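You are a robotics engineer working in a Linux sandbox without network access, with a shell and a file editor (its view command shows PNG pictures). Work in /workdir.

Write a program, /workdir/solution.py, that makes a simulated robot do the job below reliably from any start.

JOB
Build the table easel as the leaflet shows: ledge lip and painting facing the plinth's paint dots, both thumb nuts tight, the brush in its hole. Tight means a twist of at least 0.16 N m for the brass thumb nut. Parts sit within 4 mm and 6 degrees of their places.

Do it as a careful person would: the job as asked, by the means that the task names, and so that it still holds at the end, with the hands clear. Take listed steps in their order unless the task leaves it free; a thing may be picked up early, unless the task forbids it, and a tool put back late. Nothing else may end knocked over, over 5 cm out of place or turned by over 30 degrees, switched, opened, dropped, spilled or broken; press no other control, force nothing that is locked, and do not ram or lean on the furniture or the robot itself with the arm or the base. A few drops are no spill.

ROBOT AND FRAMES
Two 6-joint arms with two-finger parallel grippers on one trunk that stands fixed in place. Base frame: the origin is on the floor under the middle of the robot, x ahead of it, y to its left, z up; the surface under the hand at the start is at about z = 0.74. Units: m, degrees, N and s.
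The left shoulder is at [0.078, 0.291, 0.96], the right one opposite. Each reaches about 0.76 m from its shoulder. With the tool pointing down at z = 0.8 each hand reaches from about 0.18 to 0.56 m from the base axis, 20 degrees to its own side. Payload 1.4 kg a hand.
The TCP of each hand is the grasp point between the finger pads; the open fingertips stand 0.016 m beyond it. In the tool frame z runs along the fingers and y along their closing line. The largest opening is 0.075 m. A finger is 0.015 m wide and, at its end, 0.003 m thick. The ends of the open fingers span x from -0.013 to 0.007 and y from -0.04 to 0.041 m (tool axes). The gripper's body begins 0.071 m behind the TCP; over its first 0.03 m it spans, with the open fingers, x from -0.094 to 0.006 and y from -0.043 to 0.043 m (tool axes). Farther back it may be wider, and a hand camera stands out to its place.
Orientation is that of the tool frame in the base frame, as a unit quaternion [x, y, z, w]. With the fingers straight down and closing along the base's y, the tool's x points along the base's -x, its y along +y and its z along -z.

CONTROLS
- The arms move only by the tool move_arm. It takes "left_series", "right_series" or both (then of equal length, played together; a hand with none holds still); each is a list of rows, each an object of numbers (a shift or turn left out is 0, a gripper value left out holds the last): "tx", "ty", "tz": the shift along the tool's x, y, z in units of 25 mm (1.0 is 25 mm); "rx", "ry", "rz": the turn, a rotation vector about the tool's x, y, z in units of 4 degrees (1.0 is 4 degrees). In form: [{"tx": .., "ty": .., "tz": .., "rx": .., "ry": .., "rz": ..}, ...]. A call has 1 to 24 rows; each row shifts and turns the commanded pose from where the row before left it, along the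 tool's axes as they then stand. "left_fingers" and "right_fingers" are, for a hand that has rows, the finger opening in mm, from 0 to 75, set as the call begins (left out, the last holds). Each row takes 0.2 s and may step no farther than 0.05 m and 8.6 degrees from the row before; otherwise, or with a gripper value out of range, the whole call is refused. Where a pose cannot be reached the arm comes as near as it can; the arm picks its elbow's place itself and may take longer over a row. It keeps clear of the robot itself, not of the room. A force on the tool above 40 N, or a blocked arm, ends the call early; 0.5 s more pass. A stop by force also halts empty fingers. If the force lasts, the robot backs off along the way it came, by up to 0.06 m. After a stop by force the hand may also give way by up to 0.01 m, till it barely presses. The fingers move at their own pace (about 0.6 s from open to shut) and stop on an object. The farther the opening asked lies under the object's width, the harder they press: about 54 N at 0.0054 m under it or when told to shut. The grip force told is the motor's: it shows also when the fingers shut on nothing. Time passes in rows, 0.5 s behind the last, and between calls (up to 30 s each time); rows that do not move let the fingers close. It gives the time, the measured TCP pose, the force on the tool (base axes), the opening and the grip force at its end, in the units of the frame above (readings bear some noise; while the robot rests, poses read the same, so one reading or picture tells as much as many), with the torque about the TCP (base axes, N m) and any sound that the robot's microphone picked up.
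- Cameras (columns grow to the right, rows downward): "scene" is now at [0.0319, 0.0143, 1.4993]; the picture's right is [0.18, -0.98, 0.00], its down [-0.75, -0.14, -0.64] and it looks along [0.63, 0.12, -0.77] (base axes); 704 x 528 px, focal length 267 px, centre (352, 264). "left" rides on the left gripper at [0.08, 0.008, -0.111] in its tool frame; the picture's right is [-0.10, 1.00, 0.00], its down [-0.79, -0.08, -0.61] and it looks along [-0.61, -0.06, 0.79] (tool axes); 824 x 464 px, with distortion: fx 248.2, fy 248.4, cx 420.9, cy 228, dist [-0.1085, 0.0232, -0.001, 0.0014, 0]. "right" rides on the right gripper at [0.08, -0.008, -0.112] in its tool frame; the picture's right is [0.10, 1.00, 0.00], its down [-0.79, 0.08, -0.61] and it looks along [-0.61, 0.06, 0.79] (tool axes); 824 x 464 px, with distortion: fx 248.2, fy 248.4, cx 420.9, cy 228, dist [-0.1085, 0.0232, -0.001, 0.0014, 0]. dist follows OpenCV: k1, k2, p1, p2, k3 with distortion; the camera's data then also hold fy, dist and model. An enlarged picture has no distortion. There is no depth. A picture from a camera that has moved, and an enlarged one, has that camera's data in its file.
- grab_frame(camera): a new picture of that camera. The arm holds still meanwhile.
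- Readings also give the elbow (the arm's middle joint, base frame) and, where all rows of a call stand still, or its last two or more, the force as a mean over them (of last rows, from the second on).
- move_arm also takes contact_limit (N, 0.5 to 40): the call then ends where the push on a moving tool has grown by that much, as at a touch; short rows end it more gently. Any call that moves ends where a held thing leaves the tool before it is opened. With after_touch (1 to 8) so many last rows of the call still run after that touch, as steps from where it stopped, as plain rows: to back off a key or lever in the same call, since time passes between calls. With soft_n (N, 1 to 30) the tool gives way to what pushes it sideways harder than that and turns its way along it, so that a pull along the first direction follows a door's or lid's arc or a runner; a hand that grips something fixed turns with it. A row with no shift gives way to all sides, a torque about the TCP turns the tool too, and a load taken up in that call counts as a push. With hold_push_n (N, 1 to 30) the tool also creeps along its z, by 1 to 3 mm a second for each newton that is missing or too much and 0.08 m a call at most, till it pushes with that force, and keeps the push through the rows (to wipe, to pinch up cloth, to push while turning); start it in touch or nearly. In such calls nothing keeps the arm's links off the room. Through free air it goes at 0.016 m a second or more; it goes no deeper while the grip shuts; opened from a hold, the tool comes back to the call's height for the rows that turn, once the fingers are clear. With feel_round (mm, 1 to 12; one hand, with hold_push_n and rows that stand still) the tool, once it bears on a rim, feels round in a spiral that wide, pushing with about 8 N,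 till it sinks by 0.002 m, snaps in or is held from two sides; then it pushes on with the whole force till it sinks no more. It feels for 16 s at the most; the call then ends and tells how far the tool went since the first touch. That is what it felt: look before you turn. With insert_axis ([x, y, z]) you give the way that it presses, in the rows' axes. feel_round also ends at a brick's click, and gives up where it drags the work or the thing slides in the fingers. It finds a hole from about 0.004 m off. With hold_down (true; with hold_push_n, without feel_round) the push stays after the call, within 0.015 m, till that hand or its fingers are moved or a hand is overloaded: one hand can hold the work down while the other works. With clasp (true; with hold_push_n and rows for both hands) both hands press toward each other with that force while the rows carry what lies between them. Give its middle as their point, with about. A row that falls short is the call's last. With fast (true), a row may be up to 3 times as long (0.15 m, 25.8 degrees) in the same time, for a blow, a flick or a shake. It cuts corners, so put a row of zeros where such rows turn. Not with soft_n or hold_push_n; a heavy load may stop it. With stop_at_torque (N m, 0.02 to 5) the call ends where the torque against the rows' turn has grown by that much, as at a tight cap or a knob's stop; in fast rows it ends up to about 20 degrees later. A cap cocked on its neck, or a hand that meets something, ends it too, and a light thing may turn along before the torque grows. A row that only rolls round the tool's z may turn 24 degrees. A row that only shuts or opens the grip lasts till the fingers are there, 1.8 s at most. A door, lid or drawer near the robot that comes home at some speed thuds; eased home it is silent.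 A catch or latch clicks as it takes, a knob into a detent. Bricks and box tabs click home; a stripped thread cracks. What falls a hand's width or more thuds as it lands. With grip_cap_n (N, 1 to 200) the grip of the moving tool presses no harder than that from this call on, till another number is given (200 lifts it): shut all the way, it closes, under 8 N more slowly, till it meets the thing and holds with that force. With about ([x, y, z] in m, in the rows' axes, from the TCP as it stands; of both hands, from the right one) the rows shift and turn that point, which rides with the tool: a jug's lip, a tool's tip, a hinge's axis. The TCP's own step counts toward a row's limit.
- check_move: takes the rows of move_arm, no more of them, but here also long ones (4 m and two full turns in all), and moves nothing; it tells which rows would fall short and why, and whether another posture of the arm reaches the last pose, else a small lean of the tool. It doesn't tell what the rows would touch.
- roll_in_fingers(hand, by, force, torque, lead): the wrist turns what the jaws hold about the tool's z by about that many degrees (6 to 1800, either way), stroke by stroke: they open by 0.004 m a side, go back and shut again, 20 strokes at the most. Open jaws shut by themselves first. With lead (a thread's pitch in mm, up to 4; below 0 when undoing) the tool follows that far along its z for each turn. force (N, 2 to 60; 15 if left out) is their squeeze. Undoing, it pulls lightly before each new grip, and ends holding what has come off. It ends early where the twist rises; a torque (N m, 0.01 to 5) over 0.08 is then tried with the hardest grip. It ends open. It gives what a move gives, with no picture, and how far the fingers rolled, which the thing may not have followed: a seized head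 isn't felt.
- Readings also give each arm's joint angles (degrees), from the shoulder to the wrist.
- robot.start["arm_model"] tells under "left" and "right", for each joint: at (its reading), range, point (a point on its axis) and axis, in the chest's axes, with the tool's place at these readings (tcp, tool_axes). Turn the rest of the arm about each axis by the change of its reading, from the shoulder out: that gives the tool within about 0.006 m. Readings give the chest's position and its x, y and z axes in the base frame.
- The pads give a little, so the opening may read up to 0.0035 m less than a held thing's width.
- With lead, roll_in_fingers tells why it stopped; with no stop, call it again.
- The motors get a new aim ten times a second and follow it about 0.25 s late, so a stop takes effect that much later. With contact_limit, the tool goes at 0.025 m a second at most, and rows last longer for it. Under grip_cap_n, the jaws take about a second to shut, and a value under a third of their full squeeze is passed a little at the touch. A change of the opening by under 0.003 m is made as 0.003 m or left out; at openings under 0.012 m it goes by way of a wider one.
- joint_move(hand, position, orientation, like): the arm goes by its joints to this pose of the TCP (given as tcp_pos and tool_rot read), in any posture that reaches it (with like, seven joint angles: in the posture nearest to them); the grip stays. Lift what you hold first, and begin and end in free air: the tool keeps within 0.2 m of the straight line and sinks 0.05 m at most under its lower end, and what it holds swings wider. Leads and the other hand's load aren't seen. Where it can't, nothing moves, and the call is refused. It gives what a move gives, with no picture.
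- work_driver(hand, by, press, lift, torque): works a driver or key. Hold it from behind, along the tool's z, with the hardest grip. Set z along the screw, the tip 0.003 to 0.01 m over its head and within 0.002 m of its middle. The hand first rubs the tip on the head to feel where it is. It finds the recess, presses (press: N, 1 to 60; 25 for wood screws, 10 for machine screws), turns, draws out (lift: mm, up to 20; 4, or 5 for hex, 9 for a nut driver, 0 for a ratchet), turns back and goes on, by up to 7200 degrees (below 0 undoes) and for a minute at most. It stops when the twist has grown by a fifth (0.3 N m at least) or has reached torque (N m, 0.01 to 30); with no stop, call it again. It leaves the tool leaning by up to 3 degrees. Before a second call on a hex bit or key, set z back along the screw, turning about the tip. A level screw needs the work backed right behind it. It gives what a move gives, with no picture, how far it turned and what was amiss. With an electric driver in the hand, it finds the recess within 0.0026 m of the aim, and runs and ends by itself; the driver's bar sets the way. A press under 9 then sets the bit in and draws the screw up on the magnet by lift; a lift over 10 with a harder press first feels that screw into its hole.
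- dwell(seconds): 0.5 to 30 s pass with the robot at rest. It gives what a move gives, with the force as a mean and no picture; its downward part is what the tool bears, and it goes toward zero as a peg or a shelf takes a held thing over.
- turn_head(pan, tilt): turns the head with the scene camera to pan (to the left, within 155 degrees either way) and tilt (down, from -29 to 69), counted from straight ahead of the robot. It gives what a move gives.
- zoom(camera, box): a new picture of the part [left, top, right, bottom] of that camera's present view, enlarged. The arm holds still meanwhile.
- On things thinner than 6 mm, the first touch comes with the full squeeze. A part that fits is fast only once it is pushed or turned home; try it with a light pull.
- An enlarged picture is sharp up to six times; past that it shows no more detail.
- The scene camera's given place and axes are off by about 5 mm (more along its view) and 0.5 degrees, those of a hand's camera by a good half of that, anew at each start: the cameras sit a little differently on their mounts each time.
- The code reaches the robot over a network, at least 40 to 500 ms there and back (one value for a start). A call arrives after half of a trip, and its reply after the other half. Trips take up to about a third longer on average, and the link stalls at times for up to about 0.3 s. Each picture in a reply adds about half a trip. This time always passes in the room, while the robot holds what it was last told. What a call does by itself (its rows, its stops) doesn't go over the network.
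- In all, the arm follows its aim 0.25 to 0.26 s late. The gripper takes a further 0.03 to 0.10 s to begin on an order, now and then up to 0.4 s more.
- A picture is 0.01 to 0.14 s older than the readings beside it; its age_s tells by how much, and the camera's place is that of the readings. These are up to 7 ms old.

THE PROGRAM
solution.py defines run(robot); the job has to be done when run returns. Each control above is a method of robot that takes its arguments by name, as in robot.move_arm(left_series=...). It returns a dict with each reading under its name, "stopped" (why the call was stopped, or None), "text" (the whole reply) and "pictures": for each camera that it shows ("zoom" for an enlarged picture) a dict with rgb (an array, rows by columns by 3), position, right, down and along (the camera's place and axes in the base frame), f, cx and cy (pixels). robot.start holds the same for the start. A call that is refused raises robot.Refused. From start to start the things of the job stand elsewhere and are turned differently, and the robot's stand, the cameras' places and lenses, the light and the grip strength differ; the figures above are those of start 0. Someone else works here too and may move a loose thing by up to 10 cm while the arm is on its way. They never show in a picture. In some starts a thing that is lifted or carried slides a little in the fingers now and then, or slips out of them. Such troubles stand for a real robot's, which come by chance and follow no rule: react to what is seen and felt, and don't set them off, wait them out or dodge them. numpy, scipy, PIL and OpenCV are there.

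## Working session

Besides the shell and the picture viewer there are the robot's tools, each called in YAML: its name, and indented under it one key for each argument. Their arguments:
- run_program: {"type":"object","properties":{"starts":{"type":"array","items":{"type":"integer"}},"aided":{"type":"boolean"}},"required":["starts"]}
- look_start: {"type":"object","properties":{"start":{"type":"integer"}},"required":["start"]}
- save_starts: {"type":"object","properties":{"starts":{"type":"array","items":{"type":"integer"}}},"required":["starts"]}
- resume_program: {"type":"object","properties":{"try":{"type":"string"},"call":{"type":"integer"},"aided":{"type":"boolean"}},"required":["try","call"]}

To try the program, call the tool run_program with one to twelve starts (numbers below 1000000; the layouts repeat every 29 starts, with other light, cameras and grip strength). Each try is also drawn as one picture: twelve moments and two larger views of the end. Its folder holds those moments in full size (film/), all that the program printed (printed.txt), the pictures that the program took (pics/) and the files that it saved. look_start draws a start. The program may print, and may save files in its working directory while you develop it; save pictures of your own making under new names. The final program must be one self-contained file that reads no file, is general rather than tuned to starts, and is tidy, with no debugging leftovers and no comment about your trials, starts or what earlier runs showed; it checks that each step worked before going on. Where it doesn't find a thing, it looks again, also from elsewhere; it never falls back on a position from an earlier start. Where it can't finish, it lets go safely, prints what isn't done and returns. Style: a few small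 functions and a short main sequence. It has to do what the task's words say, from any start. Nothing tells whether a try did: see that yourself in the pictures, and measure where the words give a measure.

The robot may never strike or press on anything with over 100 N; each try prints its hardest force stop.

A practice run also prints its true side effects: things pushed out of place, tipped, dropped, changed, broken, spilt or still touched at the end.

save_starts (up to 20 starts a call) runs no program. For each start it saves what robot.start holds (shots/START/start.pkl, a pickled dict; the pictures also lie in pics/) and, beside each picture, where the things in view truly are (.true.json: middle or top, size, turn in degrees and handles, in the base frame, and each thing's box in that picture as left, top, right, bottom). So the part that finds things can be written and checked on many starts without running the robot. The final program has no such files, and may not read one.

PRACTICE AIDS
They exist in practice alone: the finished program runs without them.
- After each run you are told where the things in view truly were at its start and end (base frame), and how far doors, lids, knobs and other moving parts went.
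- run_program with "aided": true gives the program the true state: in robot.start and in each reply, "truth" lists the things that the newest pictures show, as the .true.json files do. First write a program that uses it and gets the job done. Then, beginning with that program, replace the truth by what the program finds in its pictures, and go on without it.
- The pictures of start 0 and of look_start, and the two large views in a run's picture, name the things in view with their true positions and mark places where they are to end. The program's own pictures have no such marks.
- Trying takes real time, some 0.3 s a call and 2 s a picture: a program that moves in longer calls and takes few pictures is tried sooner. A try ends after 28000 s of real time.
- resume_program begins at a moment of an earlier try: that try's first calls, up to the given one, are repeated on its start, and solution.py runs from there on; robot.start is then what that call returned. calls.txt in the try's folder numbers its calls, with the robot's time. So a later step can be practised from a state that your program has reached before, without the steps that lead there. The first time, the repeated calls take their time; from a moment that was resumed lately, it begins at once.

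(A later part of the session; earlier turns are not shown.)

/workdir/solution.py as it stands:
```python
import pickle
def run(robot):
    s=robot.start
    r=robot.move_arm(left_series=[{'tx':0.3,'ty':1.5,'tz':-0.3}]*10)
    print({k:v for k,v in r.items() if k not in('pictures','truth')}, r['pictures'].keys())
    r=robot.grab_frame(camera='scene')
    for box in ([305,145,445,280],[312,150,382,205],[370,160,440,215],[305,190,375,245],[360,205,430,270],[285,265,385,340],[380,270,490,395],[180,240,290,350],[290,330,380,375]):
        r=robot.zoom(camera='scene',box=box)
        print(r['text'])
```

View /tmp/m0.png

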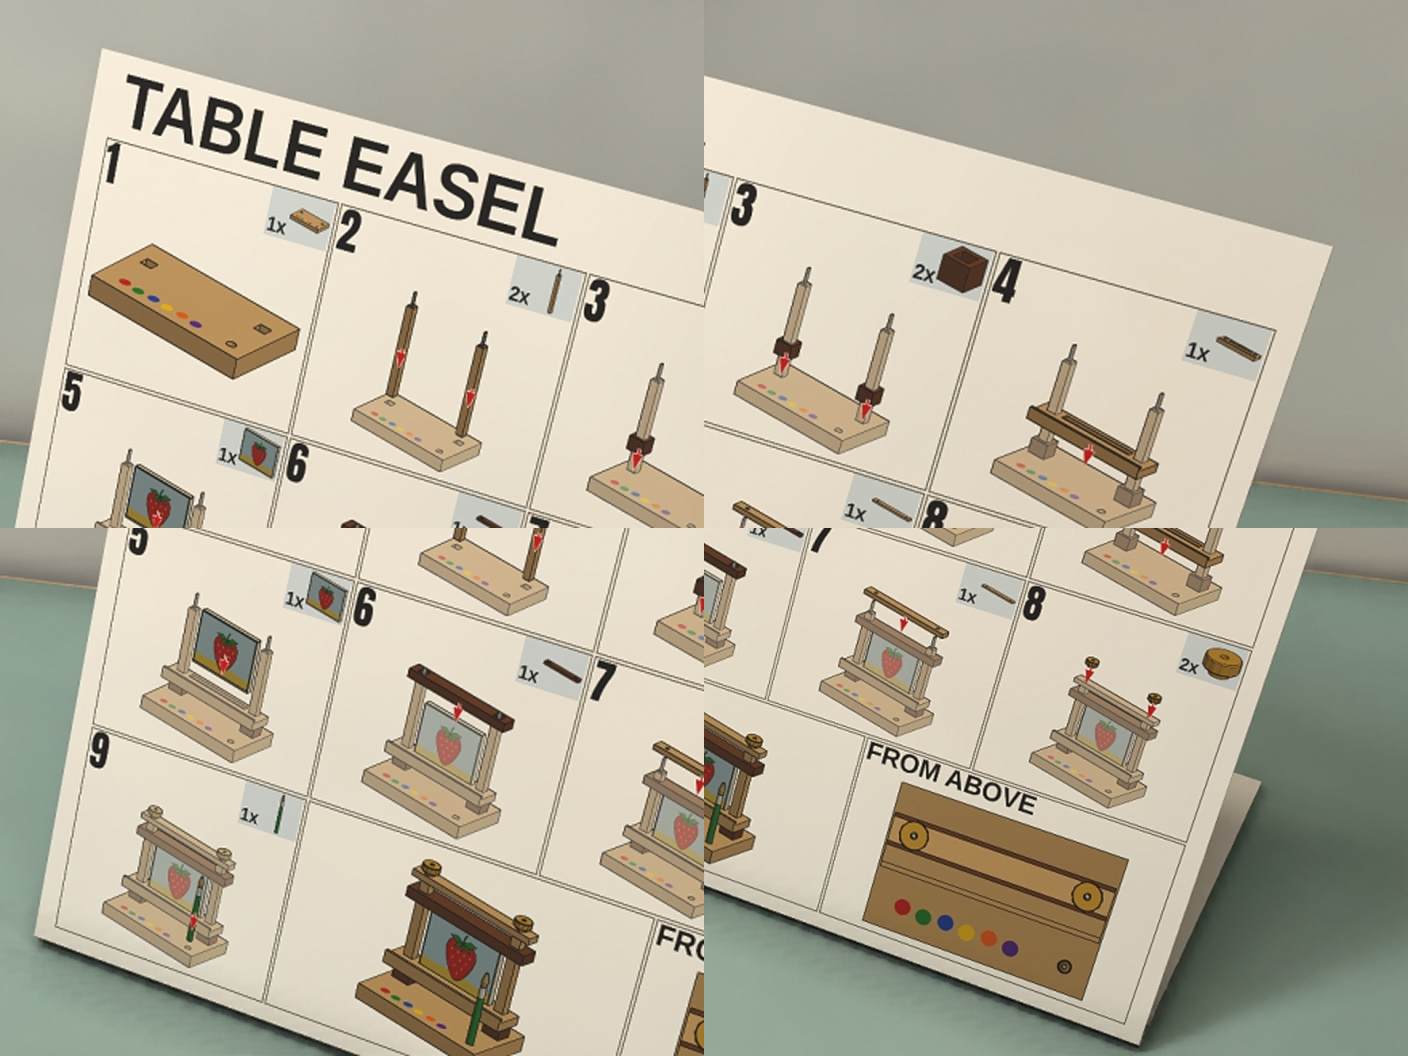

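View /tmp/m1.png

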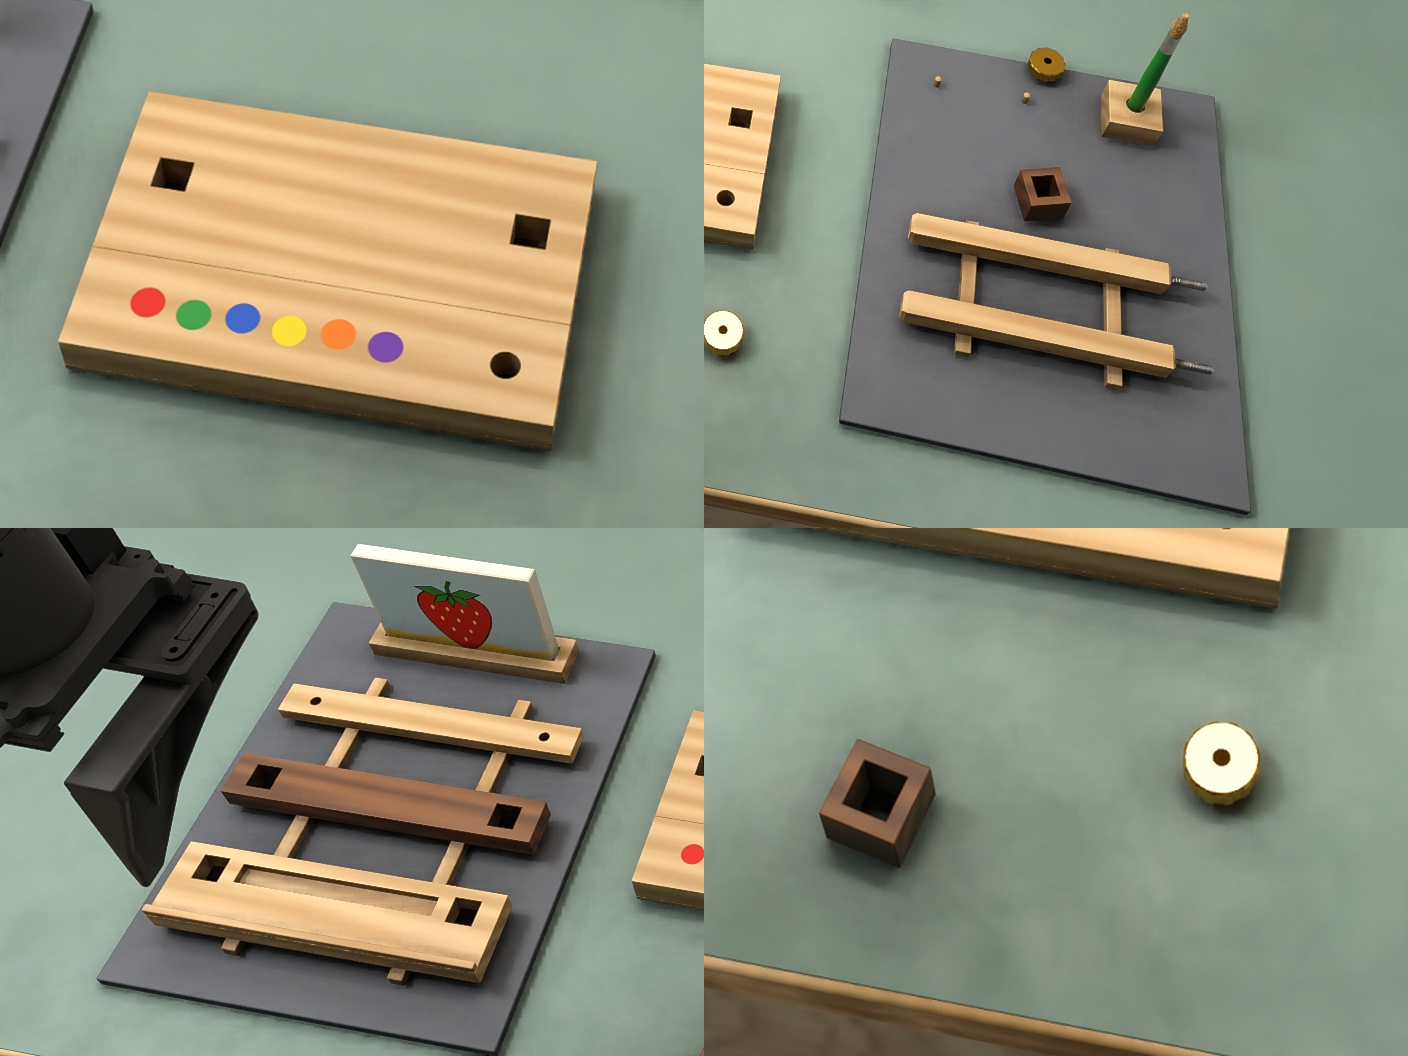

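```bash
cd /workdir; cat > /tmp/a.py <<'E'
import pickle,json,glob
import numpy as np
from PIL import Image
m=Image.new('RGB',(1760,1056))
for s in range(20):
    st=pickle.load(open(f'shots/{s}/start.pkl','rb'))
    T={}
    for c in ('scene','left','right'):
        for t in json.load(open(f'shots/{s}/pics/000_{c}.true.json'))['things']:
            T[(t['name'],tuple(t['centre']))]=t
    print('---',s,st['left_tcp_pos'],st['right_tcp_pos'],st['chest position'],st['head pan, tilt'])
    print('; '.join('%s %d %d %d/%d'%(t['name'].split()[-1] if 'board' not in t['name'] else t['name'][0]+'B',*[round(1000*v) for v in t['centre']],t['yaw']) for k,t in sorted(T.items())))
    im=Image.fromarray(st['pictures']['scene']['rgb']).crop((132,130,572,440)).resize((352,248),Image.LANCZOS)
    m.paste(im,((s%5)*352,(s//5)*264))
m.save('/tmp/m.png')
print({(t['name'],tuple(t['size'])) for s in range(20) for t in json.load(open(f'shots/{s}/pics/000_scene.true.json'))['things']})
E
python3 /tmp/a.py
```

```text
--- 0 [0.2909, 0.1666, 0.9902] [0.2755, -0.4435, 0.9631] [0.0, -0.0001, 0.9601] [10.4, 50.1]
nut 337 46 747/-134; nut 602 -174 755/-7; brush 566 -239 815/-92; ledge 352 435 766/-90; plinth 475 145 753/-90; upright 368 -175 764/-134; upright 428 -177 764/-134; bar 433 435 764/-90; lB 448 435 751/-90; canvas 579 435 798/-90; spacer 298 166 752/79; spacer 480 -169 760/-75; rail 503 435 761/-90; uB 448 -175 755/-92
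--- 1 [0.3189, 0.0949, 0.9659] [0.2781, -0.1828, 1.0277] [0.0, -0.0001, 0.9599] [7.5, 55.4]
nut 455 -151 747/18; nut 662 -326 747/98; brush 575 -365 815/-90; ledge 349 312 766/-93; plinth 475 -5 753/-90; upright 375 -308 764/-89; upright 435 -308 764/-89; bar 430 308 764/-93; lB 445 307 751/-93; canvas 575 300 798/-93; spacer 353 -36 752/79; spacer 505 -325 760/-90; rail 499 304 761/-93; uB 455 -305 755/-90
--- 2 [0.261, 0.4622, 0.9935] [0.2655, -0.4634, 0.9635] [-0.0, 0.0001, 0.9601] [11.0, 60.3]
nut 529 -198 755/-85; nut 764 -216 747/-43; brush 537 -278 815/-85; ledge 306 421 766/-93; upright 332 -239 764/-111; upright 392 -234 764/-111; bar 387 417 764/-93; lB 402 417 751/-93; canvas 533 410 798/-93; spacer 256 -261 760/0; spacer 435 -259 760/-177; rail 457 414 761/-93; uB 412 -229 755/-85
--- 3 [0.2921, 0.4191, 0.9638] [0.3385, -0.2021, 0.9652] [0.0002, -0.0002, 0.9601] [2.7, 58.6]
nut 589 -118 747/-147; nut 666 -351 747/-42; brush 575 -365 815/-90; ledge 345 368 765/-73; plinth 475 -5 753/-90; upright 375 -308 764/-87; upright 435 -308 764/-87; bar 440 295 764/-90; lB 455 295 751/-90; canvas 586 295 798/-90; spacer 305 -85 752/-16; spacer 482 -297 760/50; rail 510 295 761/-90; uB 455 -305 755/-90
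--- 4 [0.3056, 0.1356, 0.9662] [0.2808, -0.4406, 0.9641] [-0.0, 0.0001, 0.96] [11.4, 68.8]
nut 267 -161 755/-115; nut 623 -210 747/130; brush 525 -215 815/-90; ledge 302 449 766/-95; plinth 425 145 753/-90; upright 325 -158 764/-44; upright 385 -158 764/-44; bar 383 443 764/-95; lB 398 441 751/-95; canvas 529 430 798/-95; spacer 231 124 752/46; spacer 455 -175 760/-90; rail 453 437 761/-95; uB 405 -155 755/-90
--- 5 [0.3175, 0.0986, 0.966] [0.2305, -0.4985, 0.964] [0.0001, 0.0002, 0.96] [0.7, 53.5]
nut 623 130 747/-95; nut 674 -279 747/156; brush 575 -365 815/-90; ledge 350 313 766/-95; plinth 475 -5 753/-90; upright 375 -308 764/-87; upright 435 -308 764/-87; bar 431 306 764/-95; lB 446 305 751/-95; canvas 576 295 798/-95; spacer 482 -314 760/15; spacer 642 -445 752/92; rail 501 301 761/-95; uB 455 -305 755/-90
--- 6 [0.2666, 0.4578, 0.9639] [0.2596, -0.4699, 0.999] [0.0, 0.0001, 0.9603] [5.2, 55.5]
nut 554 -32 747/63; nut 572 -283 752/-97; brush 525 -265 815/-90; ledge 300 382 766/-94; plinth 425 95 753/-90; upright 325 -208 764/-101; upright 385 -208 764/-101; bar 367 389 764/85; lB 395 375 751/-94; canvas 526 366 798/-94; spacer 429 -210 760/51; spacer 623 -350 752/97; rail 450 371 761/-94; uB 405 -205 755/-90
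--- 7 [0.3026, 0.1384, 0.9656] [0.2611, -0.4618, 1.0115] [-0.0001, 0.0, 0.96] [8.6, 58.9]
nut 506 -66 749/67; nut 674 -282 749/-78; brush 625 -265 815/-90; ledge 400 444 766/-102; plinth 525 95 753/-90; upright 425 -208 764/-105; upright 485 -208 764/-105; bar 488 383 764/-92; lB 503 382 751/-92; canvas 634 378 798/-92; spacer 339 -14 752/54; spacer 550 -190 760/132; rail 558 381 761/-92; uB 505 -205 755/-90
--- 8 [0.3189, 0.0969, 0.9661] [0.369, -0.2179, 0.9656] [0.0002, 0.0001, 0.9602] [3.3, 58.3]
nut 547 -169 752/171; nut 667 -345 747/128; brush 575 -365 815/-90; ledge 355 312 766/-102; plinth 475 -5 753/-90; upright 375 -308 764/-95; upright 435 -308 764/-95; bar 446 322 764/70; lB 449 292 751/-102; canvas 577 264 798/-102; spacer 505 -325 760/-90; spacer 747 -324 752/150; rail 503 280 761/-102; uB 455 -305 755/-90
--- 9 [0.3436, 0.1977, 0.9656] [0.3128, -0.1175, 0.9655] [-0.0001, 0.0001, 0.9601] [16.2, 62.9]
nut 551 -198 747/-165; nut 644 -85 747/-77; brush 475 -215 815/-90; leaflet 688 195 873/-91; ledge 254 429 766/-88; plinth 375 145 753/-90; upright 275 -158 764/-87; upright 335 -158 764/-87; bar 335 432 764/-88; lB 350 432 751/-88; canvas 481 437 798/-88; spacer 381 -183 760/-169; spacer 409 1 752/-2; rail 405 434 761/-88; uB 355 -155 755/-90
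--- 10 [0.2789, 0.4362, 0.9633] [0.2424, -0.4848, 0.9636] [0.0001, -0.0003, 0.9601] [10.7, 64.2]
nut 541 -85 747/38; nut 598 -272 747/132; brush 517 -321 815/-89; ledge 312 367 766/95; upright 316 -267 764/-86; upright 376 -266 764/-86; bar 379 341 764/-87; lB 394 342 751/-87; canvas 525 348 798/-87; spacer 248 -7 752/-177; spacer 419 -231 760/112; rail 449 344 761/-87; uB 396 -263 755/-89
--- 11 [0.2822, 0.2759, 0.9642] [0.2992, -0.4012, 0.9631] [0.0001, -0.0, 0.9603] [23.5, 60.1]
nut 557 -130 747/-151; nut 630 -62 747/-105; brush 475 -165 815/-90; leaflet 644 253 873/-89; ledge 259 495 766/-90; plinth 375 195 753/-90; upright 275 -108 764/-89; upright 335 -108 764/-89; bar 330 534 764/86; lB 355 495 751/-90; canvas 486 495 798/-90; spacer 367 46 752/-20; spacer 405 -125 760/-90; rail 410 495 761/-90; uB 355 -105 755/-90
--- 12 [0.2623, 0.4602, 0.9641] [0.2611, -0.4628, 0.9647] [0.0002, -0.0001, 0.9601] [10.2, 63.4]
nut 249 -197 755/131; nut 612 -209 747/-39; brush 520 -279 815/-92; ledge 299 388 766/-89; plinth 425 95 753/-90; upright 323 -213 764/-46; upright 382 -216 764/-46; bar 380 390 764/-89; lB 395 391 751/-89; canvas 525 394 798/-89; spacer 423 -253 760/-150; spacer 556 -317 760/84; rail 449 392 761/-89; uB 403 -214 755/-92
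--- 13 [0.3159, 0.1105, 0.9659] [0.2485, -0.4789, 0.9631] [0.0001, 0.0001, 0.9601] [8.7, 47.5]
nut 642 -225 755/158; nut 662 -144 755/-52; brush 625 -315 815/-90; ledge 398 353 766/-94; plinth 525 45 753/-90; upright 425 -258 764/-128; upright 485 -258 764/-128; bar 482 331 764/76; lB 494 346 751/-94; canvas 625 336 798/-94; spacer 537 -292 760/-161; spacer 547 -116 758/-101; rail 549 342 761/-94; uB 505 -255 755/-90
--- 14 [0.2522, 0.1016, 1.0208] [0.2433, -0.4871, 0.9876] [-0.0, 0.0, 0.9599] [9.3, 59.7]
nut 281 10 747/70; nut 563 -285 755/127; brush 525 -315 815/-90; ledge 322 369 766/77; plinth 425 45 753/-90; upright 325 -258 764/-149; upright 385 -258 764/-149; bar 414 315 764/-90; lB 405 345 751/-90; canvas 536 345 798/-90; spacer 269 -46 752/49; spacer 429 -306 760/-80; rail 460 345 761/-90; uB 405 -255 755/-90
--- 15 [0.3098, 0.1226, 0.9655] [0.2822, -0.1775, 1.0135] [0.0, -0.0001, 0.9601] [3.5, 58.0]
nut 480 -109 747/41; nut 661 -290 747/60; brush 575 -315 815/-90; ledge 355 344 766/-93; plinth 475 45 753/-90; upright 375 -258 764/-80; upright 435 -258 764/-80; bar 436 369 764/-103; lB 451 338 751/-93; canvas 582 331 798/-93; spacer 336 -154 760/-88; spacer 491 -312 760/-105; rail 506 335 761/-93; uB 455 -255 755/-90
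--- 16 [0.3136, 0.1112, 0.9659] [0.2495, -0.4781, 0.964] [-0.0, 0.0, 0.96] [5.3, 57.4]
nut 317 -133 755/70; nut 651 -248 747/149; brush 575 -315 815/-90; ledge 351 381 766/-101; plinth 475 45 753/-90; upright 375 -258 764/-69; upright 435 -258 764/-69; bar 430 365 764/-101; lB 445 362 751/-101; canvas 573 336 798/-101; spacer 483 -229 760/79; spacer 512 -113 757/-94; rail 499 351 761/-101; uB 455 -255 755/-90
--- 17 [0.2953, 0.4109, 0.9619] [0.3186, -0.2316, 1.0091] [0.0001, -0.0001, 0.9601] [-0.9, 62.7]
nut 231 -299 755/-178; nut 574 -314 747/-37; brush 475 -365 815/-90; ledge 253 330 766/-101; plinth 375 -5 753/-90; upright 275 -308 764/-52; upright 335 -308 764/-52; bar 333 315 764/-101; lB 347 312 751/-101; canvas 476 287 798/-101; spacer 390 -277 760/98; spacer 494 -124 752/53; rail 401 302 761/-101; uB 355 -305 755/-90
--- 18 [0.3052, 0.1378, 0.966] [0.2974, -0.1478, 1.0208] [0.0001, -0.0001, 0.9599] [12.0, 63.1]
nut 218 -22 747/80; nut 573 -213 747/56; brush 469 -284 815/-95; leaflet 694 101 873/-94; ledge 258 384 766/98; plinth 375 95 753/-90; upright 275 -208 764/-93; upright 335 -214 764/-93; bar 340 395 764/-90; lB 355 395 751/-90; canvas 486 395 798/-90; spacer 348 -62 756/-112; spacer 387 -213 760/9; rail 410 395 761/-90; uB 355 -213 755/-95
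--- 19 [0.3156, 0.1129, 0.9651] [0.2448, -0.4896, 0.9635] [0.0, 0.0, 0.96] [6.3, 57.8]
nut 524 -356 749/-57; nut 571 -290 747/21; brush 475 -315 815/-90; leaflet 664 35 873/-87; ledge 257 370 766/-94; plinth 375 45 753/-90; upright 275 -258 764/-113; upright 335 -258 764/-113; bar 337 364 764/-94; lB 352 363 751/-94; canvas 483 354 798/-94; spacer 189 117 752/76; spacer 405 -275 760/-90; rail 407 359 761/-94; uB 355 -255 755/-90
{('grooved clamp bar', (0.216, 0.032, 0.016)), ('ledge board', (0.26, 0.32, 0.022)), ('brass thumb nut', (0.028, 0.028, 0.015)), ('easel ledge', (0.216, 0.054, 0.02)), ('chubby brush', (0.012, 0.012, 0.135)), ('easel leaflet', (0.42, 0.193, 0.265)), ('square spacer', (0.03, 0.03, 0.024)), ('easel plinth', (0.22, 0.14, 0.026)), ('painted canvas', (0.13, 0.012, 0.1)), ('upright board', (0.26, 0.32, 0.03)), ('easel upright', (0.016, 0.016, 0.206)), ('top rail', (0.216, 0.024, 0.01))}
```

View /tmp/m.png

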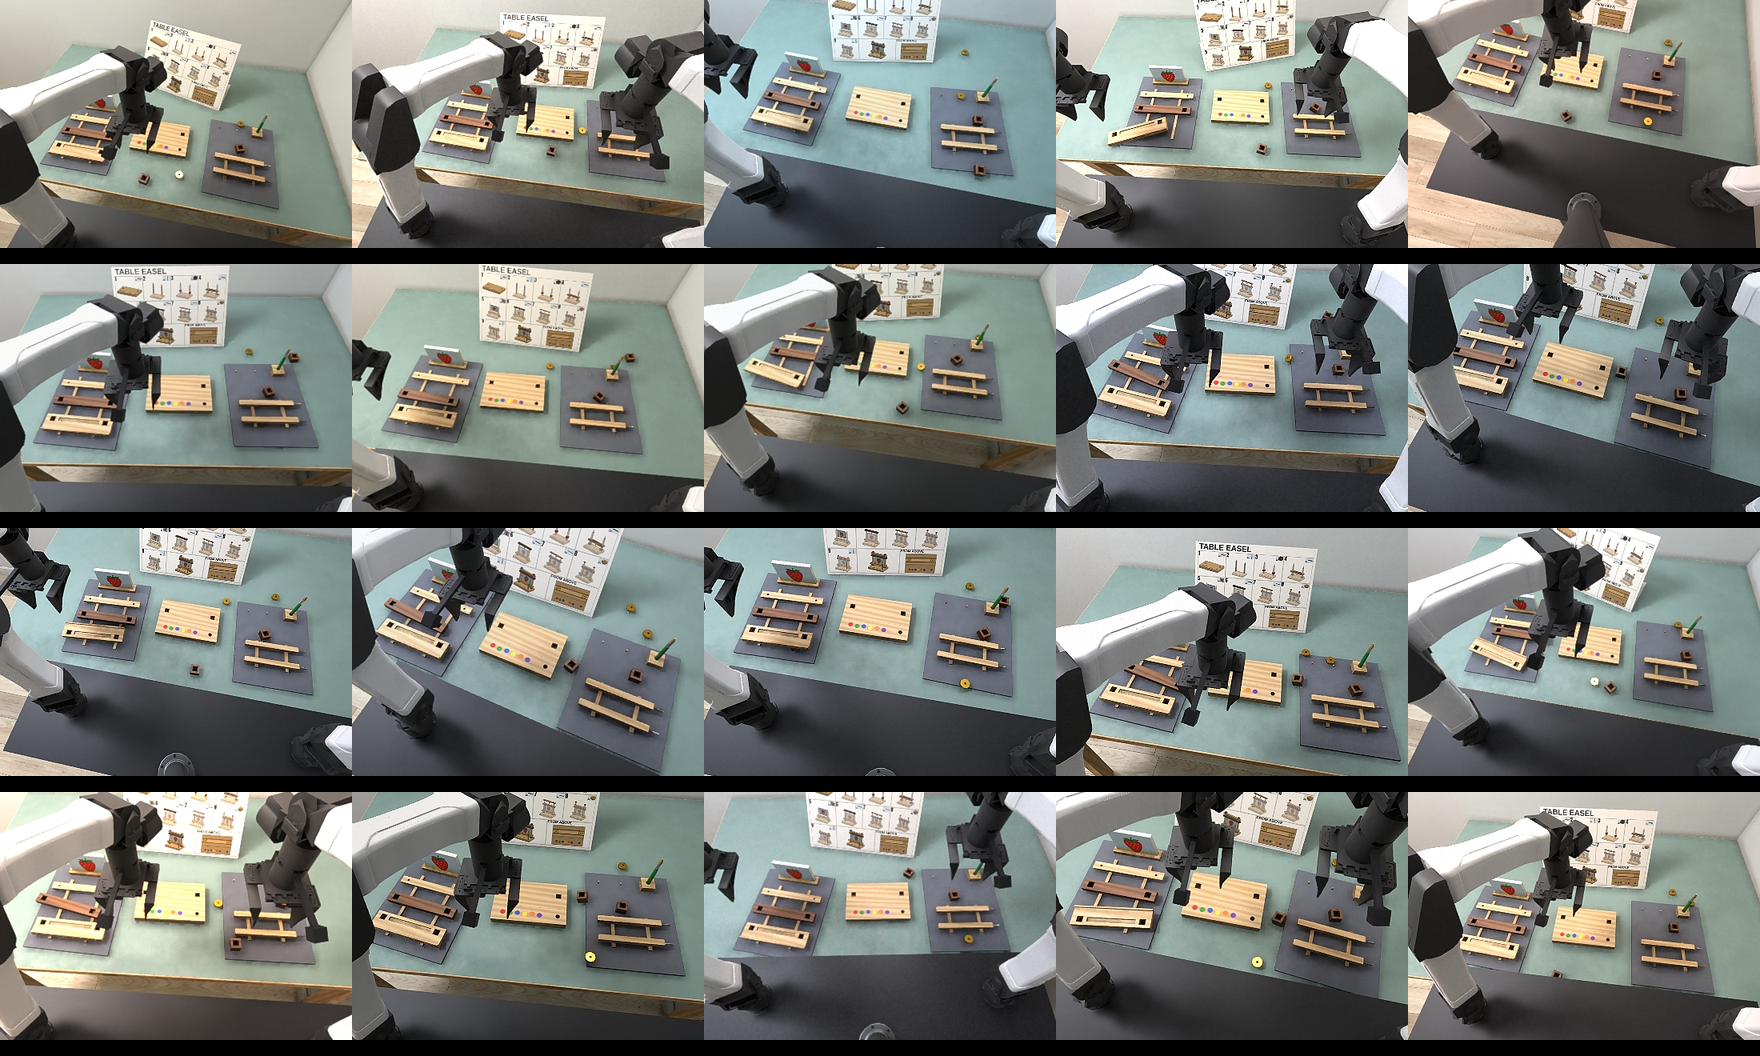

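```bash
mkdir -p /workdir/dev; cd /workdir; cat > /tmp/a.py <<'E'
import pickle,numpy as np
from scipy.spatial.transform import Rotation as Rot
np.set_printoptions(precision=4,suppress=True,linewidth=150)
for s in (0,5,11):
  st=pickle.load(open(f'shots/{s}/start.pkl','rb'))
  for h in ('left','right'):
    m=st['arm_model'][h]
    idx=[0,1,3,4,5,6]
    P=[np.array(m['point'][i],float) for i in idx];A=[np.array(m['axis'][i],float) for i in idx];q=np.array(m['at'])[idx]
    tcp=np.array(m['tcp']);R=np.array(m['tool_axes']).T
    z=[0,0,0,0,90,0]
    for i in range(6):
        r=Rot.from_rotvec(A[i]/np.linalg.norm(A[i])*np.radians(z[i]-q[i])).as_matrix()
        for j in range(i+1,6):
            P[j]=r@(P[j]-P[i])+P[i];A[j]=r@A[j]
        tcp=r@(tcp-P[i])+P[i];R=r@R
    print(s,h);print(np.c_[P,A]);print(tcp,R.ravel())
for s in range(6):
  st=pickle.load(open(f'shots/{s}/start.pkl','rb'))
  for h in ('left','right'):
    p=st['pictures'][h]; R=Rot.from_quat(st[h+'_tool_rot']).as_matrix()
    print(s,h,R.T@(np.array(p['position'])-st[h+'_tcp_pos']),R.T@p['along'],R.T@p['right'],{k:v for k,v in p.items() if k in('f','fy','cx','cy','dist')})
  print({k:v for k,v in st['pictures']['scene'].items() if k!='rgb'})
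E
python3 /tmp/a.py
```

```text
0 left
[[ 0.06    0.3    -0.0409  0.      0.     -1.    ]
 [ 0.08    0.3     0.      0.0001  1.      0.    ]
 [ 0.08    0.2999  0.264   0.0001  1.      0.    ]
 [ 0.0201  0.3     0.509   0.0001  1.      0.    ]
 [-0.0195  0.3     0.5829 -1.      0.0001  0.0001]
 [ 0.0201  0.3     0.6183 -0.0001 -0.0001 -1.    ]]
[0.0641 0.3    0.7493] [ 1.      0.0001  0.0001 -0.0001  1.      0.0001 -0.0001 -0.0001  1.    ]
0 right
[[ 0.06   -0.3    -0.0409  0.      0.      1.    ]
 [ 0.08   -0.3     0.      0.      1.      0.    ]
 [ 0.08   -0.3     0.264   0.      1.      0.    ]
 [ 0.02   -0.2999  0.509   0.      1.     -0.    ]
 [-0.0195 -0.3     0.583   1.     -0.     -0.0001]
 [ 0.02   -0.3     0.6183  0.0001 -0.0001  1.    ]]
[ 0.064  -0.3     0.7493] [ 1.      0.0001  0.0001 -0.0001  1.     -0.0001 -0.0001  0.0001  1.    ]
5 left
[[ 0.06    0.3    -0.0409  0.      0.     -1.    ]
 [ 0.08    0.2999  0.      0.      1.      0.    ]
 [ 0.08    0.3     0.264   0.      1.      0.    ]
 [ 0.02    0.2999  0.509   0.      1.     -0.    ]
 [-0.0195  0.3     0.583  -1.      0.     -0.    ]
 [ 0.02    0.3     0.6183  0.0001 -0.0001 -1.    ]]
[0.0641 0.3001 0.7493] [ 1.      0.     -0.0001 -0.      1.      0.0001  0.     -0.0001  1.    ]
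5 right
[[ 0.06   -0.3    -0.0409  0.      0.      1.    ]
 [ 0.08   -0.3     0.     -0.      1.      0.    ]
 [ 0.08   -0.3     0.264  -0.      1.      0.    ]
 [ 0.0199 -0.3     0.509  -0.      1.      0.    ]
 [-0.0195 -0.3     0.5829  1.      0.     -0.0001]
 [ 0.0199 -0.3     0.6183  0.0001 -0.0001  1.    ]]
[ 0.0639 -0.3     0.7493] [ 1.      0.0001  0.0001 -0.      1.0001 -0.0001 -0.      0.0001  1.    ]
11 left
[[ 0.06    0.3    -0.0409  0.      0.     -1.    ]
 [ 0.08    0.3     0.      0.0001  1.      0.    ]
 [ 0.08    0.2999  0.264   0.0001  1.     -0.    ]
 [ 0.02    0.3     0.5089  0.0001  1.     -0.    ]
 [-0.0196  0.3     0.5828 -1.      0.0001 -0.0001]
 [ 0.0199  0.3     0.6182  0.0002  0.0001 -1.    ]]
[0.0639 0.3    0.7492] [ 1.      0.0002 -0.0002 -0.0002  1.     -0.0001  0.0002  0.0001  1.    ]
11 right
[[ 0.06   -0.3    -0.0409  0.      0.      1.    ]
 [ 0.08   -0.3     0.     -0.      1.      0.    ]
 [ 0.08   -0.2999  0.264  -0.      1.      0.    ]
 [ 0.02   -0.3     0.509  -0.      1.     -0.    ]
 [-0.0194 -0.3     0.5829  1.      0.      0.0001]
 [ 0.02   -0.3     0.6183 -0.0001 -0.      1.    ]]
[ 0.064  -0.2999  0.7493] [ 1.     -0.     -0.0001  0.0001  1.     -0.      0.0001 -0.      1.    ]
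0 left [ 0.0798  0.0072 -0.1116] [-0.6093 -0.0594  0.7907] [-0.0959  0.9954  0.0008] {'f': 248.2, 'cx': 420.9, 'cy': 228.0, 'fy': 248.4, 'dist': array([-0.1085,  0.0232, -0.001 ,  0.0014,  0.    ])}
0 right [ 0.0803 -0.0084 -0.1109] [-0.6082  0.0601  0.7915] [ 0.0975  0.9953 -0.0006] {'f': 248.2, 'cx': 420.9, 'cy': 228.0, 'fy': 248.4, 'dist': array([-0.1085,  0.0232, -0.001 ,  0.0014,  0.    ])}
{'position': array([0.0319, 0.0143, 1.4993]), 'right': array([ 0.1802, -0.9836,  0.    ]), 'down': array([-0.7545, -0.1382, -0.6416]), 'along': array([ 0.6311,  0.1156, -0.767 ]), 'f': 266.7, 'cx': 352.0, 'cy': 264.0, 'age_s': 0.043}
1 left [ 0.081   0.0081 -0.1119] [-0.6102 -0.0596  0.79  ] [-0.0966  0.9953  0.0004] {'f': 248.2, 'cx': 420.9, 'cy': 228.0, 'fy': 248.4, 'dist': array([-0.1085,  0.0232, -0.001 ,  0.0014,  0.    ])}
1 right [ 0.0804 -0.0074 -0.1111] [-0.6102  0.0604  0.7899] [ 0.0974  0.9952 -0.0008] {'f': 248.2, 'cx': 420.9, 'cy': 228.0, 'fy': 248.4, 'dist': array([-0.1085,  0.0232, -0.001 ,  0.0014,  0.    ])}
{'position': array([0.027 , 0.0096, 1.4922]), 'right': array([ 0.1301, -0.9915,  0.    ]), 'down': array([-0.8166, -0.1071, -0.5672]), 'along': array([ 0.5624,  0.0738, -0.8236]), 'f': 264.5, 'cx': 352.0, 'cy': 264.0, 'age_s': 0.055}
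2 left [ 0.0804  0.0087 -0.112 ] [-0.6091 -0.0595  0.7909] [-0.098   0.9953 -0.0006] {'f': 248.2, 'cx': 420.9, 'cy': 228.0, 'fy': 248.4, 'dist': array([-0.1085,  0.0232, -0.001 ,  0.0014,  0.    ])}
2 right [ 0.08   -0.007  -0.1109] [-0.6091  0.0609  0.7908] [ 0.0977  0.9953 -0.0014] {'f': 248.2, 'cx': 420.9, 'cy': 228.0, 'fy': 248.4, 'dist': array([-0.1085,  0.0232, -0.001 ,  0.0014,  0.    ])}
{'position': array([0.0209, 0.013 , 1.4862]), 'right': array([ 0.1908, -0.9816,  0.    ]), 'down': array([-0.8524, -0.1657, -0.4959]), 'along': array([ 0.4868,  0.0946, -0.8684]), 'f': 282.7, 'cx': 352.0, 'cy': 264.0, 'age_s': 0.037}
3 left [ 0.0809  0.0082 -0.1122] [-0.6076 -0.0591  0.792 ] [-0.0991  0.9951 -0.0017] {'f': 248.2, 'cx': 420.9, 'cy': 228.0, 'fy': 248.4, 'dist': array([-0.1085,  0.0232, -0.001 ,  0.0014,  0.    ])}
3 right [ 0.0805 -0.0071 -0.111 ] [-0.6081  0.0614  0.7915] [ 0.0969  0.9953 -0.0027] {'f': 248.2, 'cx': 420.9, 'cy': 228.0, 'fy': 248.4, 'dist': array([-0.1085,  0.0232, -0.001 ,  0.0014,  0.    ])}
{'position': array([0.024 , 0.0034, 1.4882]), 'right': array([ 0.0479, -0.9989,  0.    ]), 'down': array([-0.8525, -0.0409, -0.5212]), 'along': array([ 0.5206,  0.0249, -0.8535]), 'f': 270.9, 'cx': 352.0, 'cy': 264.0, 'age_s': 0.035}
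4 left [ 0.0802  0.0073 -0.1118] [-0.6103 -0.061   0.7898] [-0.0971  0.9953  0.0018] {'f': 248.2, 'cx': 420.9, 'cy': 228.0, 'fy': 248.4, 'dist': array([-0.1085,  0.0232, -0.001 ,  0.0014,  0.    ])}
4 right [ 0.0802 -0.0087 -0.111 ] [-0.61    0.0602  0.7902] [0.0984 0.9951 0.0002] {'f': 248.2, 'cx': 420.9, 'cy': 228.0, 'fy': 248.4, 'dist': array([-0.1085,  0.0232, -0.001 ,  0.0014,  0.    ])}
{'position': array([0.01  , 0.0112, 1.4768]), 'right': array([ 0.1973, -0.9803,  0.    ]), 'down': array([-0.9137, -0.1839, -0.3624]), 'along': array([ 0.3552,  0.0715, -0.932 ]), 'f': 268.5, 'cx': 352.0, 'cy': 264.0, 'age_s': 0.041}
5 left [ 0.081   0.0078 -0.1121] [-0.6093 -0.059   0.7907] [-0.0965  0.9953  0.    ] {'f': 248.2, 'cx': 420.9, 'cy': 228.0, 'fy': 248.4, 'dist': array([-0.1085,  0.0232, -0.001 ,  0.0014,  0.    ])}
5 right [ 0.0808 -0.0072 -0.1106] [-0.6097  0.0593  0.7904] [0.0977 0.9953 0.0007] {'f': 248.2, 'cx': 420.9, 'cy': 228.0, 'fy': 248.4, 'dist': array([-0.1085,  0.0232, -0.001 ,  0.0014,  0.    ])}
{'position': array([0.0298, 0.0009, 1.4947]), 'right': array([ 0.0127, -0.9999,  0.    ]), 'down': array([-0.8035, -0.0102, -0.5952]), 'along': array([ 0.5951,  0.0076, -0.8036]), 'f': 309.2, 'cx': 352.0, 'cy': 264.0, 'age_s': 0.021}
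```

```bash
cd /workdir/dev; cat > kin.py <<'E'
import numpy as np
from scipy.spatial.transform import Rotation as Rot
SIDE = {'left': -1.0, 'right': 1.0}
LIMITS = np.array([[-148, 173], [-88, 118], [2, 175], [-88, 88], [2, 178], [-118, 118]], float)
UPPER, FORE, FORE_BEND, WRIST, HAND = 0.264, np.hypot(0.245, 0.06), np.arctan2(0.06, 0.245), 0.074, np.array([0.044, 0, 0.1664])
def rot(axis, deg):
    v = np.eye(3)['xyz'.index(axis)] if isinstance(axis, str) else np.asarray(axis, float)/np.linalg.norm(axis)
    return Rot.from_rotvec(v*np.radians(deg)).as_matrix()
def pose(p=(0,0,0), R=None):
    T = np.eye(4); T[:3,3] = p
    if R is not None: T[:3,:3] = R
    return T
inv=np.linalg.inv
def fk(hand, q):
    s = SIDE[hand]; a2, a3, a4 = np.radians(np.cumsum(q[1:4]))
    a3 -= FORE_BEND
    r = 0.02 + UPPER*np.sin(a2) + FORE*np.sin(a3) + WRIST*np.sin(a4)
    z = 0.96 + UPPER*np.cos(a2) + FORE*np.cos(a3) + WRIST*np.cos(a4)
    A = rot('z', s*q[0])
    R = A @ rot('y', np.degrees(a4)) @ rot('x', s*(q[4]-90)) @ rot('z', s*q[5])
    return pose(np.array([0.06, -0.3*s, z]) + A[:,0]*r + R@HAND, R)
def ik(hand, T):
    """joint angles, margin(deg)"""
    s = SIDE[hand]; R = T[:3,:3]
    w = T[:3,3] - R@HAND - [0.06, -0.3*s, 0.96]
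    a = np.arctan2(w[1], w[0])
    c, n = np.cos(a), np.sin(a)
    M = np.array([[c,n,0],[-n,c,0],[0,0,1]])@R
    p = np.arctan2(M[0,2], M[2,2]) % (2*np.pi)
    b = -np.arcsin(np.clip(M[1,2],-1,1)); roll = np.arctan2(M[1,0], M[1,1])
    r = np.hypot(w[0], w[1]) - 0.02 - WRIST*np.sin(p); z = w[2] - WRIST*np.cos(p)
    k = (r*r+z*z-UPPER**2-FORE**2)/(2*UPPER*FORE)
    e = np.arccos(np.clip(k,-1,1))
    a2 = np.arctan2(r, z) - np.arctan2(FORE*np.sin(e), UPPER+FORE*np.cos(e))
    q = np.degrees([s*a, a2, e+FORE_BEND, p-a2-e-FORE_BEND, s*b+np.pi/2, s*roll])
    m = min((q-LIMITS[:,0]).min(), (LIMITS[:,1]-q).min(), np.degrees(e)-20 if k<1 else -20-100*(k-1))
    return q, m
def tool(p, heading=0., tilt=0., spin=0.):
    return pose(p, rot('z',heading)@rot('y',180-tilt)@rot('z',spin))
def delta(A,B):
    return B[:3,3]-A[:3,3], np.degrees(Rot.from_matrix(B[:3,:3]@A[:3,:3].T).as_rotvec())
def blend(A,B,t):
    d,w=delta(A,B)
    return pose(A[:3,3]+d*t, Rot.from_rotvec(np.radians(w*t)).as_matrix()@A[:3,:3])
def row(A,B):
    D=inv(A)@B
    v=np.r_[D[:3,3]/0.025, np.degrees(Rot.from_matrix(D[:3,:3]).as_rotvec())/4]
    return dict(zip(('tx','ty','tz','rx','ry','rz'),map(float,v)))
def read(r,h): return pose(r[h+'_tcp_pos'],Rot.from_quat(r[h+'_tool_rot']).as_matrix())
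def joints(r,h): return np.array(r[h+'_joint angles'])[[0,1,3,4,5,6]]
E
cat > /tmp/a.py <<'E'
import sys; sys.path.insert(0,'/workdir/dev')
from kin import *
import pickle
np.set_printoptions(precision=2,suppress=True,linewidth=150)
for s in range(4):
  st=pickle.load(open(f'/workdir/shots/{s}/start.pkl','rb'))
  for h in ('left','right'):
    T=read(st,h);q=joints(st,h);d,w=delta(T,fk(h,q));print(d*1000,w,ik(h,T)[0]-q)
# max reach vs tilt
for z in (0.75,0.85,0.9,0.96,1.0):
  out=[]
  for tilt in (0,10,20,30,40,50,60,75,90):
    rs=[r for r in np.arange(0.1,0.8,0.005) if ik('right',tool([0.06+r,-0.3,z],0,tilt))[1]>1]
    out.append('%d:%.3f-%.3f'%(tilt,min(rs),max(rs)) if rs else '-')
  print(z,*out)
E
python3 /tmp/a.py
cat > exp1.py <<'E'
import pickle,time,os
np.set_printoptions(precision=2,suppress=True,linewidth=170)
class A:
    def __init__(s,robot,h): s.robot=robot; s.h=h; s.r=robot.start; s.cmd=read(s.r,h)
    def send(s,path,tag='',fingers=None,**kw):
        rows=[];T=s.cmd
        for P in path: rows.append(row(T,P));T=P
        if fingers is not None: kw[s.h+'_fingers']=fingers
        t=time.time()
        s.r=s.robot.move_arm(**{s.h+'_series':rows},**kw); s.cmd=T
        d,w=delta(T,read(s.r,s.h))
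        print(tag,'t',s.r['time_s'],'real %.1f'%(time.time()-t),'err',d*1000,w,'dq',joints(s.r,s.h)-ik(s.h,T)[0],'F',s.r[s.h+'_ft_force'],s.r['stopped'],[k for k in s.r if 'reach' in k])
    def go(s,T,tag='',step=0.02,**kw):
        d,w=delta(s.cmd,T); n=int(max(np.linalg.norm(d)/step,np.linalg.norm(w)/6))+1
        path=[blend(s.cmd,T,(i+1)/n) for i in range(n)]
        for i in range(0,n,24): s.send(path[i:i+24],tag,**kw)
def run(robot):
    print(os.getcwd(),os.path.exists('/workdir/dev'))
    L=A(robot,'left');R=A(robot,'right')
    L.go(tool([0.3,0.45,1.0],20,10),'park')
    for i in range(3): R.send([R.cmd]*3,'zero')
    T=tool([0.42,0.0,0.88],40,20)
    R.go(T,'go')
    for i in range(3): R.send([R.cmd]*3,'zero')
    for ax in range(3):
        for sg in (1,1,1,1,1,-1,-1,-1,-1,-1):
            P=R.cmd.copy();P[ax,3]+=sg*0.0015;R.send([P],'step%d %d'%(ax,sg))
    log=[]
    for p,hd,ti,sp in (([0.42,0.0,0.88],40,20,0),([0.48,0.1,0.88],45,35,0),([0.48,0.1,0.88],10,45,0),([0.48,0.1,0.88],80,45,0),([0.45,0.03,0.85],40,20,50),([0.45,0.03,0.85],40,20,-50),([0.4,0.0,0.85],40,0,0)):
        R.go(tool(p,hd,ti,sp),'pose'); R.send([R.cmd]*3,'zero')
        t=time.time();robot.grab_frame(camera='right');print('pic',time.time()-t)
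        t=time.time();robot.zoom(camera='scene',box=[280,220,440,340]);print('pic',time.time()-t)
    R.go(tool([0.36,0.1,0.85],40,10),'pre',fingers=0)
    R.go(tool([0.36,0.1,0.77],40,10),'pre')
    for i in range(9):
        P=R.cmd.copy();P[0,3]+=0.01;R.go(P,'push',step=0.004)
    robot.zoom(camera='scene',box=[280,220,440,340])
    R.go(tool([0.36,0.1,0.77],40,10),'back')
    R.go(tool([0.36,0.1,0.85],40,10),'up')
    R.go(tool([0.36,0.05,0.85],40,10),'up')
    R.go(tool([0.36,-0.02,0.80],40,10),'up')
    for i in range(9):
        P=R.cmd.copy();P[2,3]-=0.008;R.go(P,'down',step=0.004)
    R.go(tool([0.36,-0.02,0.80],40,10),'up')
    R.go(tool([0.36,-0.02,0.72],40,10),'touch',contact_limit=5)
    print(R.r['text'])
    R.send([R.cmd]*3,'zero');print(R.r['text'])
    P=R.cmd.copy();P[2,3]+=0.05;R.go(P,'up');print(R.r['text'])
E
cat kin.py exp1.py > ../solution.py
```

```text
[-0.18 -0.14 -0.25] [-0.02 -0.03  0.02] [-0.03  0.06 -0.12  0.1   0.   -0.05]
[-0.14 -0.25 -0.52] [ 0.02  0.02 -0.07] [ 0.07 -0.04 -0.08  0.09  0.   -0.01]
[ 0.2   0.26 -0.09] [-0.04 -0.03  0.04] [ 0.06  0.04 -0.08  0.08  0.02  0.02]
[-0.09 -0.21  0.24] [ 0.08  0.02 -0.03] [ 0.08  0.04  0.   -0.03  0.08  0.05]
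[ 0.25 -0.24  0.25] [-0.03 -0.01 -0.13] [-0.06 -0.01  0.07 -0.06  0.03  0.06]
[ 0.01 -0.29  0.17] [-0.06 -0.12  0.01] [ 0.05  0.09 -0.04  0.08  0.02  0.06]
[-0.37  0.06 -0.06] [ 0.    0.07 -0.03] [ 0.02  0.01 -0.04 -0.03 -0.03  0.05]
[0.08 0.08 0.23] [0.12 0.02 0.  ] [ 0.05 -0.01  0.05 -0.03  0.12  0.05]
0.75 0:0.100-0.480 10:0.105-0.520 20:0.145-0.565 30:0.190-0.605 40:0.235-0.645 50:0.265-0.680 60:0.330-0.710 75:0.470-0.735 90:0.590-0.740
0.85 0:0.100-0.465 10:0.100-0.505 20:0.100-0.550 30:0.100-0.595 40:0.115-0.635 50:0.220-0.675 60:0.285-0.710 75:0.345-0.745 90:0.535-0.760
0.9 0:0.100-0.450 10:0.100-0.490 20:0.100-0.535 30:0.100-0.580 40:0.100-0.620 50:0.140-0.665 60:0.185-0.700 75:0.320-0.745 90:0.475-0.765
0.96 0:0.100-0.400 10:0.100-0.460 20:0.100-0.505 30:0.100-0.550 40:0.100-0.600 50:0.100-0.645 60:0.150-0.685 75:0.215-0.735 90:0.340-0.765
1.0 0:0.105-0.345 10:0.100-0.430 20:0.100-0.480 30:0.100-0.530 40:0.100-0.580 50:0.100-0.625 60:0.125-0.670 75:0.195-0.725 90:0.295-0.760
```

run_program:
  starts: [0]

```text
start 0: the program ran to its end; ended at 110 s after 95 calls; force stops 0; side effects: none; picture: runs/004_start0/film.png
truly, at the start (base frame, m): easel upright middle [0.368, -0.175, 0.764], turned -134.0 degrees; square spacer middle [0.298, 0.166, 0.752], turned 79.0 degrees; easel upright middle [0.428, -0.177, 0.764], turned -134.0 degrees; square spacer middle [0.48, -0.169, 0.76], turned -75.0 degrees; easel ledge middle [0.352, 0.435, 0.766], turned -90.0 degrees; painted canvas middle [0.579, 0.435, 0.798], turned -90.0 degrees; grooved clamp bar middle [0.433, 0.435, 0.764], turned -90.0 degrees; top rail middle [0.503, 0.435, 0.761], turned -90.0 degrees; chubby brush middle [0.566, -0.239, 0.815], turned -92.0 degrees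; brass thumb nut middle [0.337, 0.046, 0.747], turned -134.0 degrees; brass thumb nut middle [0.602, -0.174, 0.755], turned -7.0 degrees; easel plinth middle [0.475, 0.145, 0.753], turned -90.0 degrees; upright board middle [0.448, -0.175, 0.755], turned -92.0 degrees; ledge board middle [0.448, 0.435, 0.751], turned -90.0 degrees
truly, at the end (base frame, m): easel upright middle [0.368, -0.175, 0.764], turned -134.0 degrees; square spacer middle [0.298, 0.166, 0.752], turned 79.0 degrees; easel upright middle [0.428, -0.177, 0.764], turned -134.0 degrees; square spacer middle [0.48, -0.169, 0.76], turned -75.0 degrees; easel ledge middle [0.352, 0.435, 0.766], turned -90.0 degrees; painted canvas middle [0.579, 0.435, 0.798], turned -90.0 degrees; grooved clamp bar middle [0.433, 0.435, 0.764], turned -90.0 degrees; top rail middle [0.503, 0.435, 0.761], turned -90.0 degrees; chubby brush middle [0.566, -0.239, 0.815], turned -92.0 degrees; brass thumb nut middle [0.337, 0.046, 0.747], turned -134.0 degrees; brass thumb nut middle [0.602, -0.174, 0.755], turned -7.0 degrees; upright board middle [0.448, -0.175, 0.755], turned -92.0 degrees; easel plinth middle [0.476, 0.145, 0.753], turned -90.0 degrees; ledge board middle [0.448, 0.435, 0.751], turned -90.0 degrees
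9]
right_ft_force: [-0.5, -0.1, -0.7]
right_moment: [0.01, -0.02, 0.04]
right_width: 0.0
right_grip_force: 41.8
right_joint angles: [45.7, 40.2, 0.0, 103.4, 25.6, 91.3, 6.0]
right_elbow: [0.193, -0.1641, 1.162]
right joints allow a turn about the tool's z of: [110.0, -130.0]
chest position: [0.0, -0.0001, 0.9601]
chest axes: [[1.0, 0.0, 0.0], [0.0, 1.0, 0.0], [0.0, 0.0, 1.0]]
head pan, tilt: [10.4, 50.1]
stopped in row 4 (right hand): the force on the tool changed by as much as was asked; the commanded pose now lies on the row's line, as far along as the tool got
zero t 108.4 real 1.2 err [-31.   -2.7  35.8] [ 0.58 -0.78 -0.29] dq [ 2.78 -9.67  8.42  0.44  0.79  3.12] F [-0.6, 0.4, 0.2] None []
time_s: 108.4
left_tcp_pos: [0.2994, 0.4496, 0.9998]
left_tool_rot: [-0.174, 0.981, 0.017, 0.085]
left_ft_force: [0.5, -0.5, -0.3]
left_mean force: [-0.14, -0.09, -0.12]
left_moment: [-0.02, -0.01, -0.04]
left_width: 0.0749
left_grip_force: 0.0
left_joint angles: [-31.3, 2.7, 0.0, 96.4, 71.1, 88.2, -11.1]
left_elbow: [0.088, 0.3169, 1.2241]
right_tcp_pos: [0.329, -0.0227, 0.7558]
right_tool_rot: [-0.338, 0.936, 0.032, 0.09]
right_ft_force: [-0.6, 0.4, 0.2]
right_mean force: [-0.23, -0.28, 0.28]
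right_moment: [0.02, -0.06, 0.0]
right_width: 0.0
right_grip_force: 41.7
right_joint angles: [45.7, 40.2, 0.0, 103.4, 25.6, 91.3, 6.0]
right_elbow: [0.193, -0.1641, 1.162]
right joints allow a turn about the tool's z of: [110.0, -130.0]
chest position: [0.0, -0.0001, 0.9601]
chest axes: [[1.0, 0.0, 0.0], [0.0, 1.0, 0.0], [0.0, 0.0, 1.0]]
head pan, tilt: [10.4, 50.1]
up t 109.6 real 0.7 err [-35.5  -6.6  27.7] [-0.18 -0.07 -0.24] dq [ 2.88 -8.82  8.1   0.71  0.79  3.02] F [-0.5, -0.4, -1.8] None []
time_s: 109.6
left_tcp_pos: [0.2994, 0.4496, 0.9998]
left_tool_rot: [-0.174, 0.981, 0.017, 0.085]
left_ft_force: [0.4, -0.1, 0.1]
left_moment: [0.04, 0.0, -0.01]
left_width: 0.0749
left_grip_force: 0.0
left_joint angles: [-31.3, 2.7, 0.0, 96.4, 71.1, 88.2, -11.1]
left_elbow: [0.088, 0.3169, 1.2241]
right_tcp_pos: [0.3245, -0.0266, 0.7977]
right_tool_rot: [-0.339, 0.937, 0.028, 0.082]
right_ft_force: [-0.5, -0.4, -1.8]
right_moment: [0.04, -0.04, 0.03]
right_width: 0.0
right_grip_force: 41.9
right_joint angles: [45.8, 34.4, 0.0, 101.8, 33.8, 91.3, 5.9]
right_elbow: [0.1782, -0.1791, 1.178]
right joints allow a turn about the tool's z of: [110.0, -130.0]
chest position: [0.0, -0.0001, 0.9601]
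chest axes: [[1.0, 0.0, 0.0], [0.0, 1.0, 0.0], [0.0, 0.0, 1.0]]
head pan, tilt: [10.4, 50.1]
```

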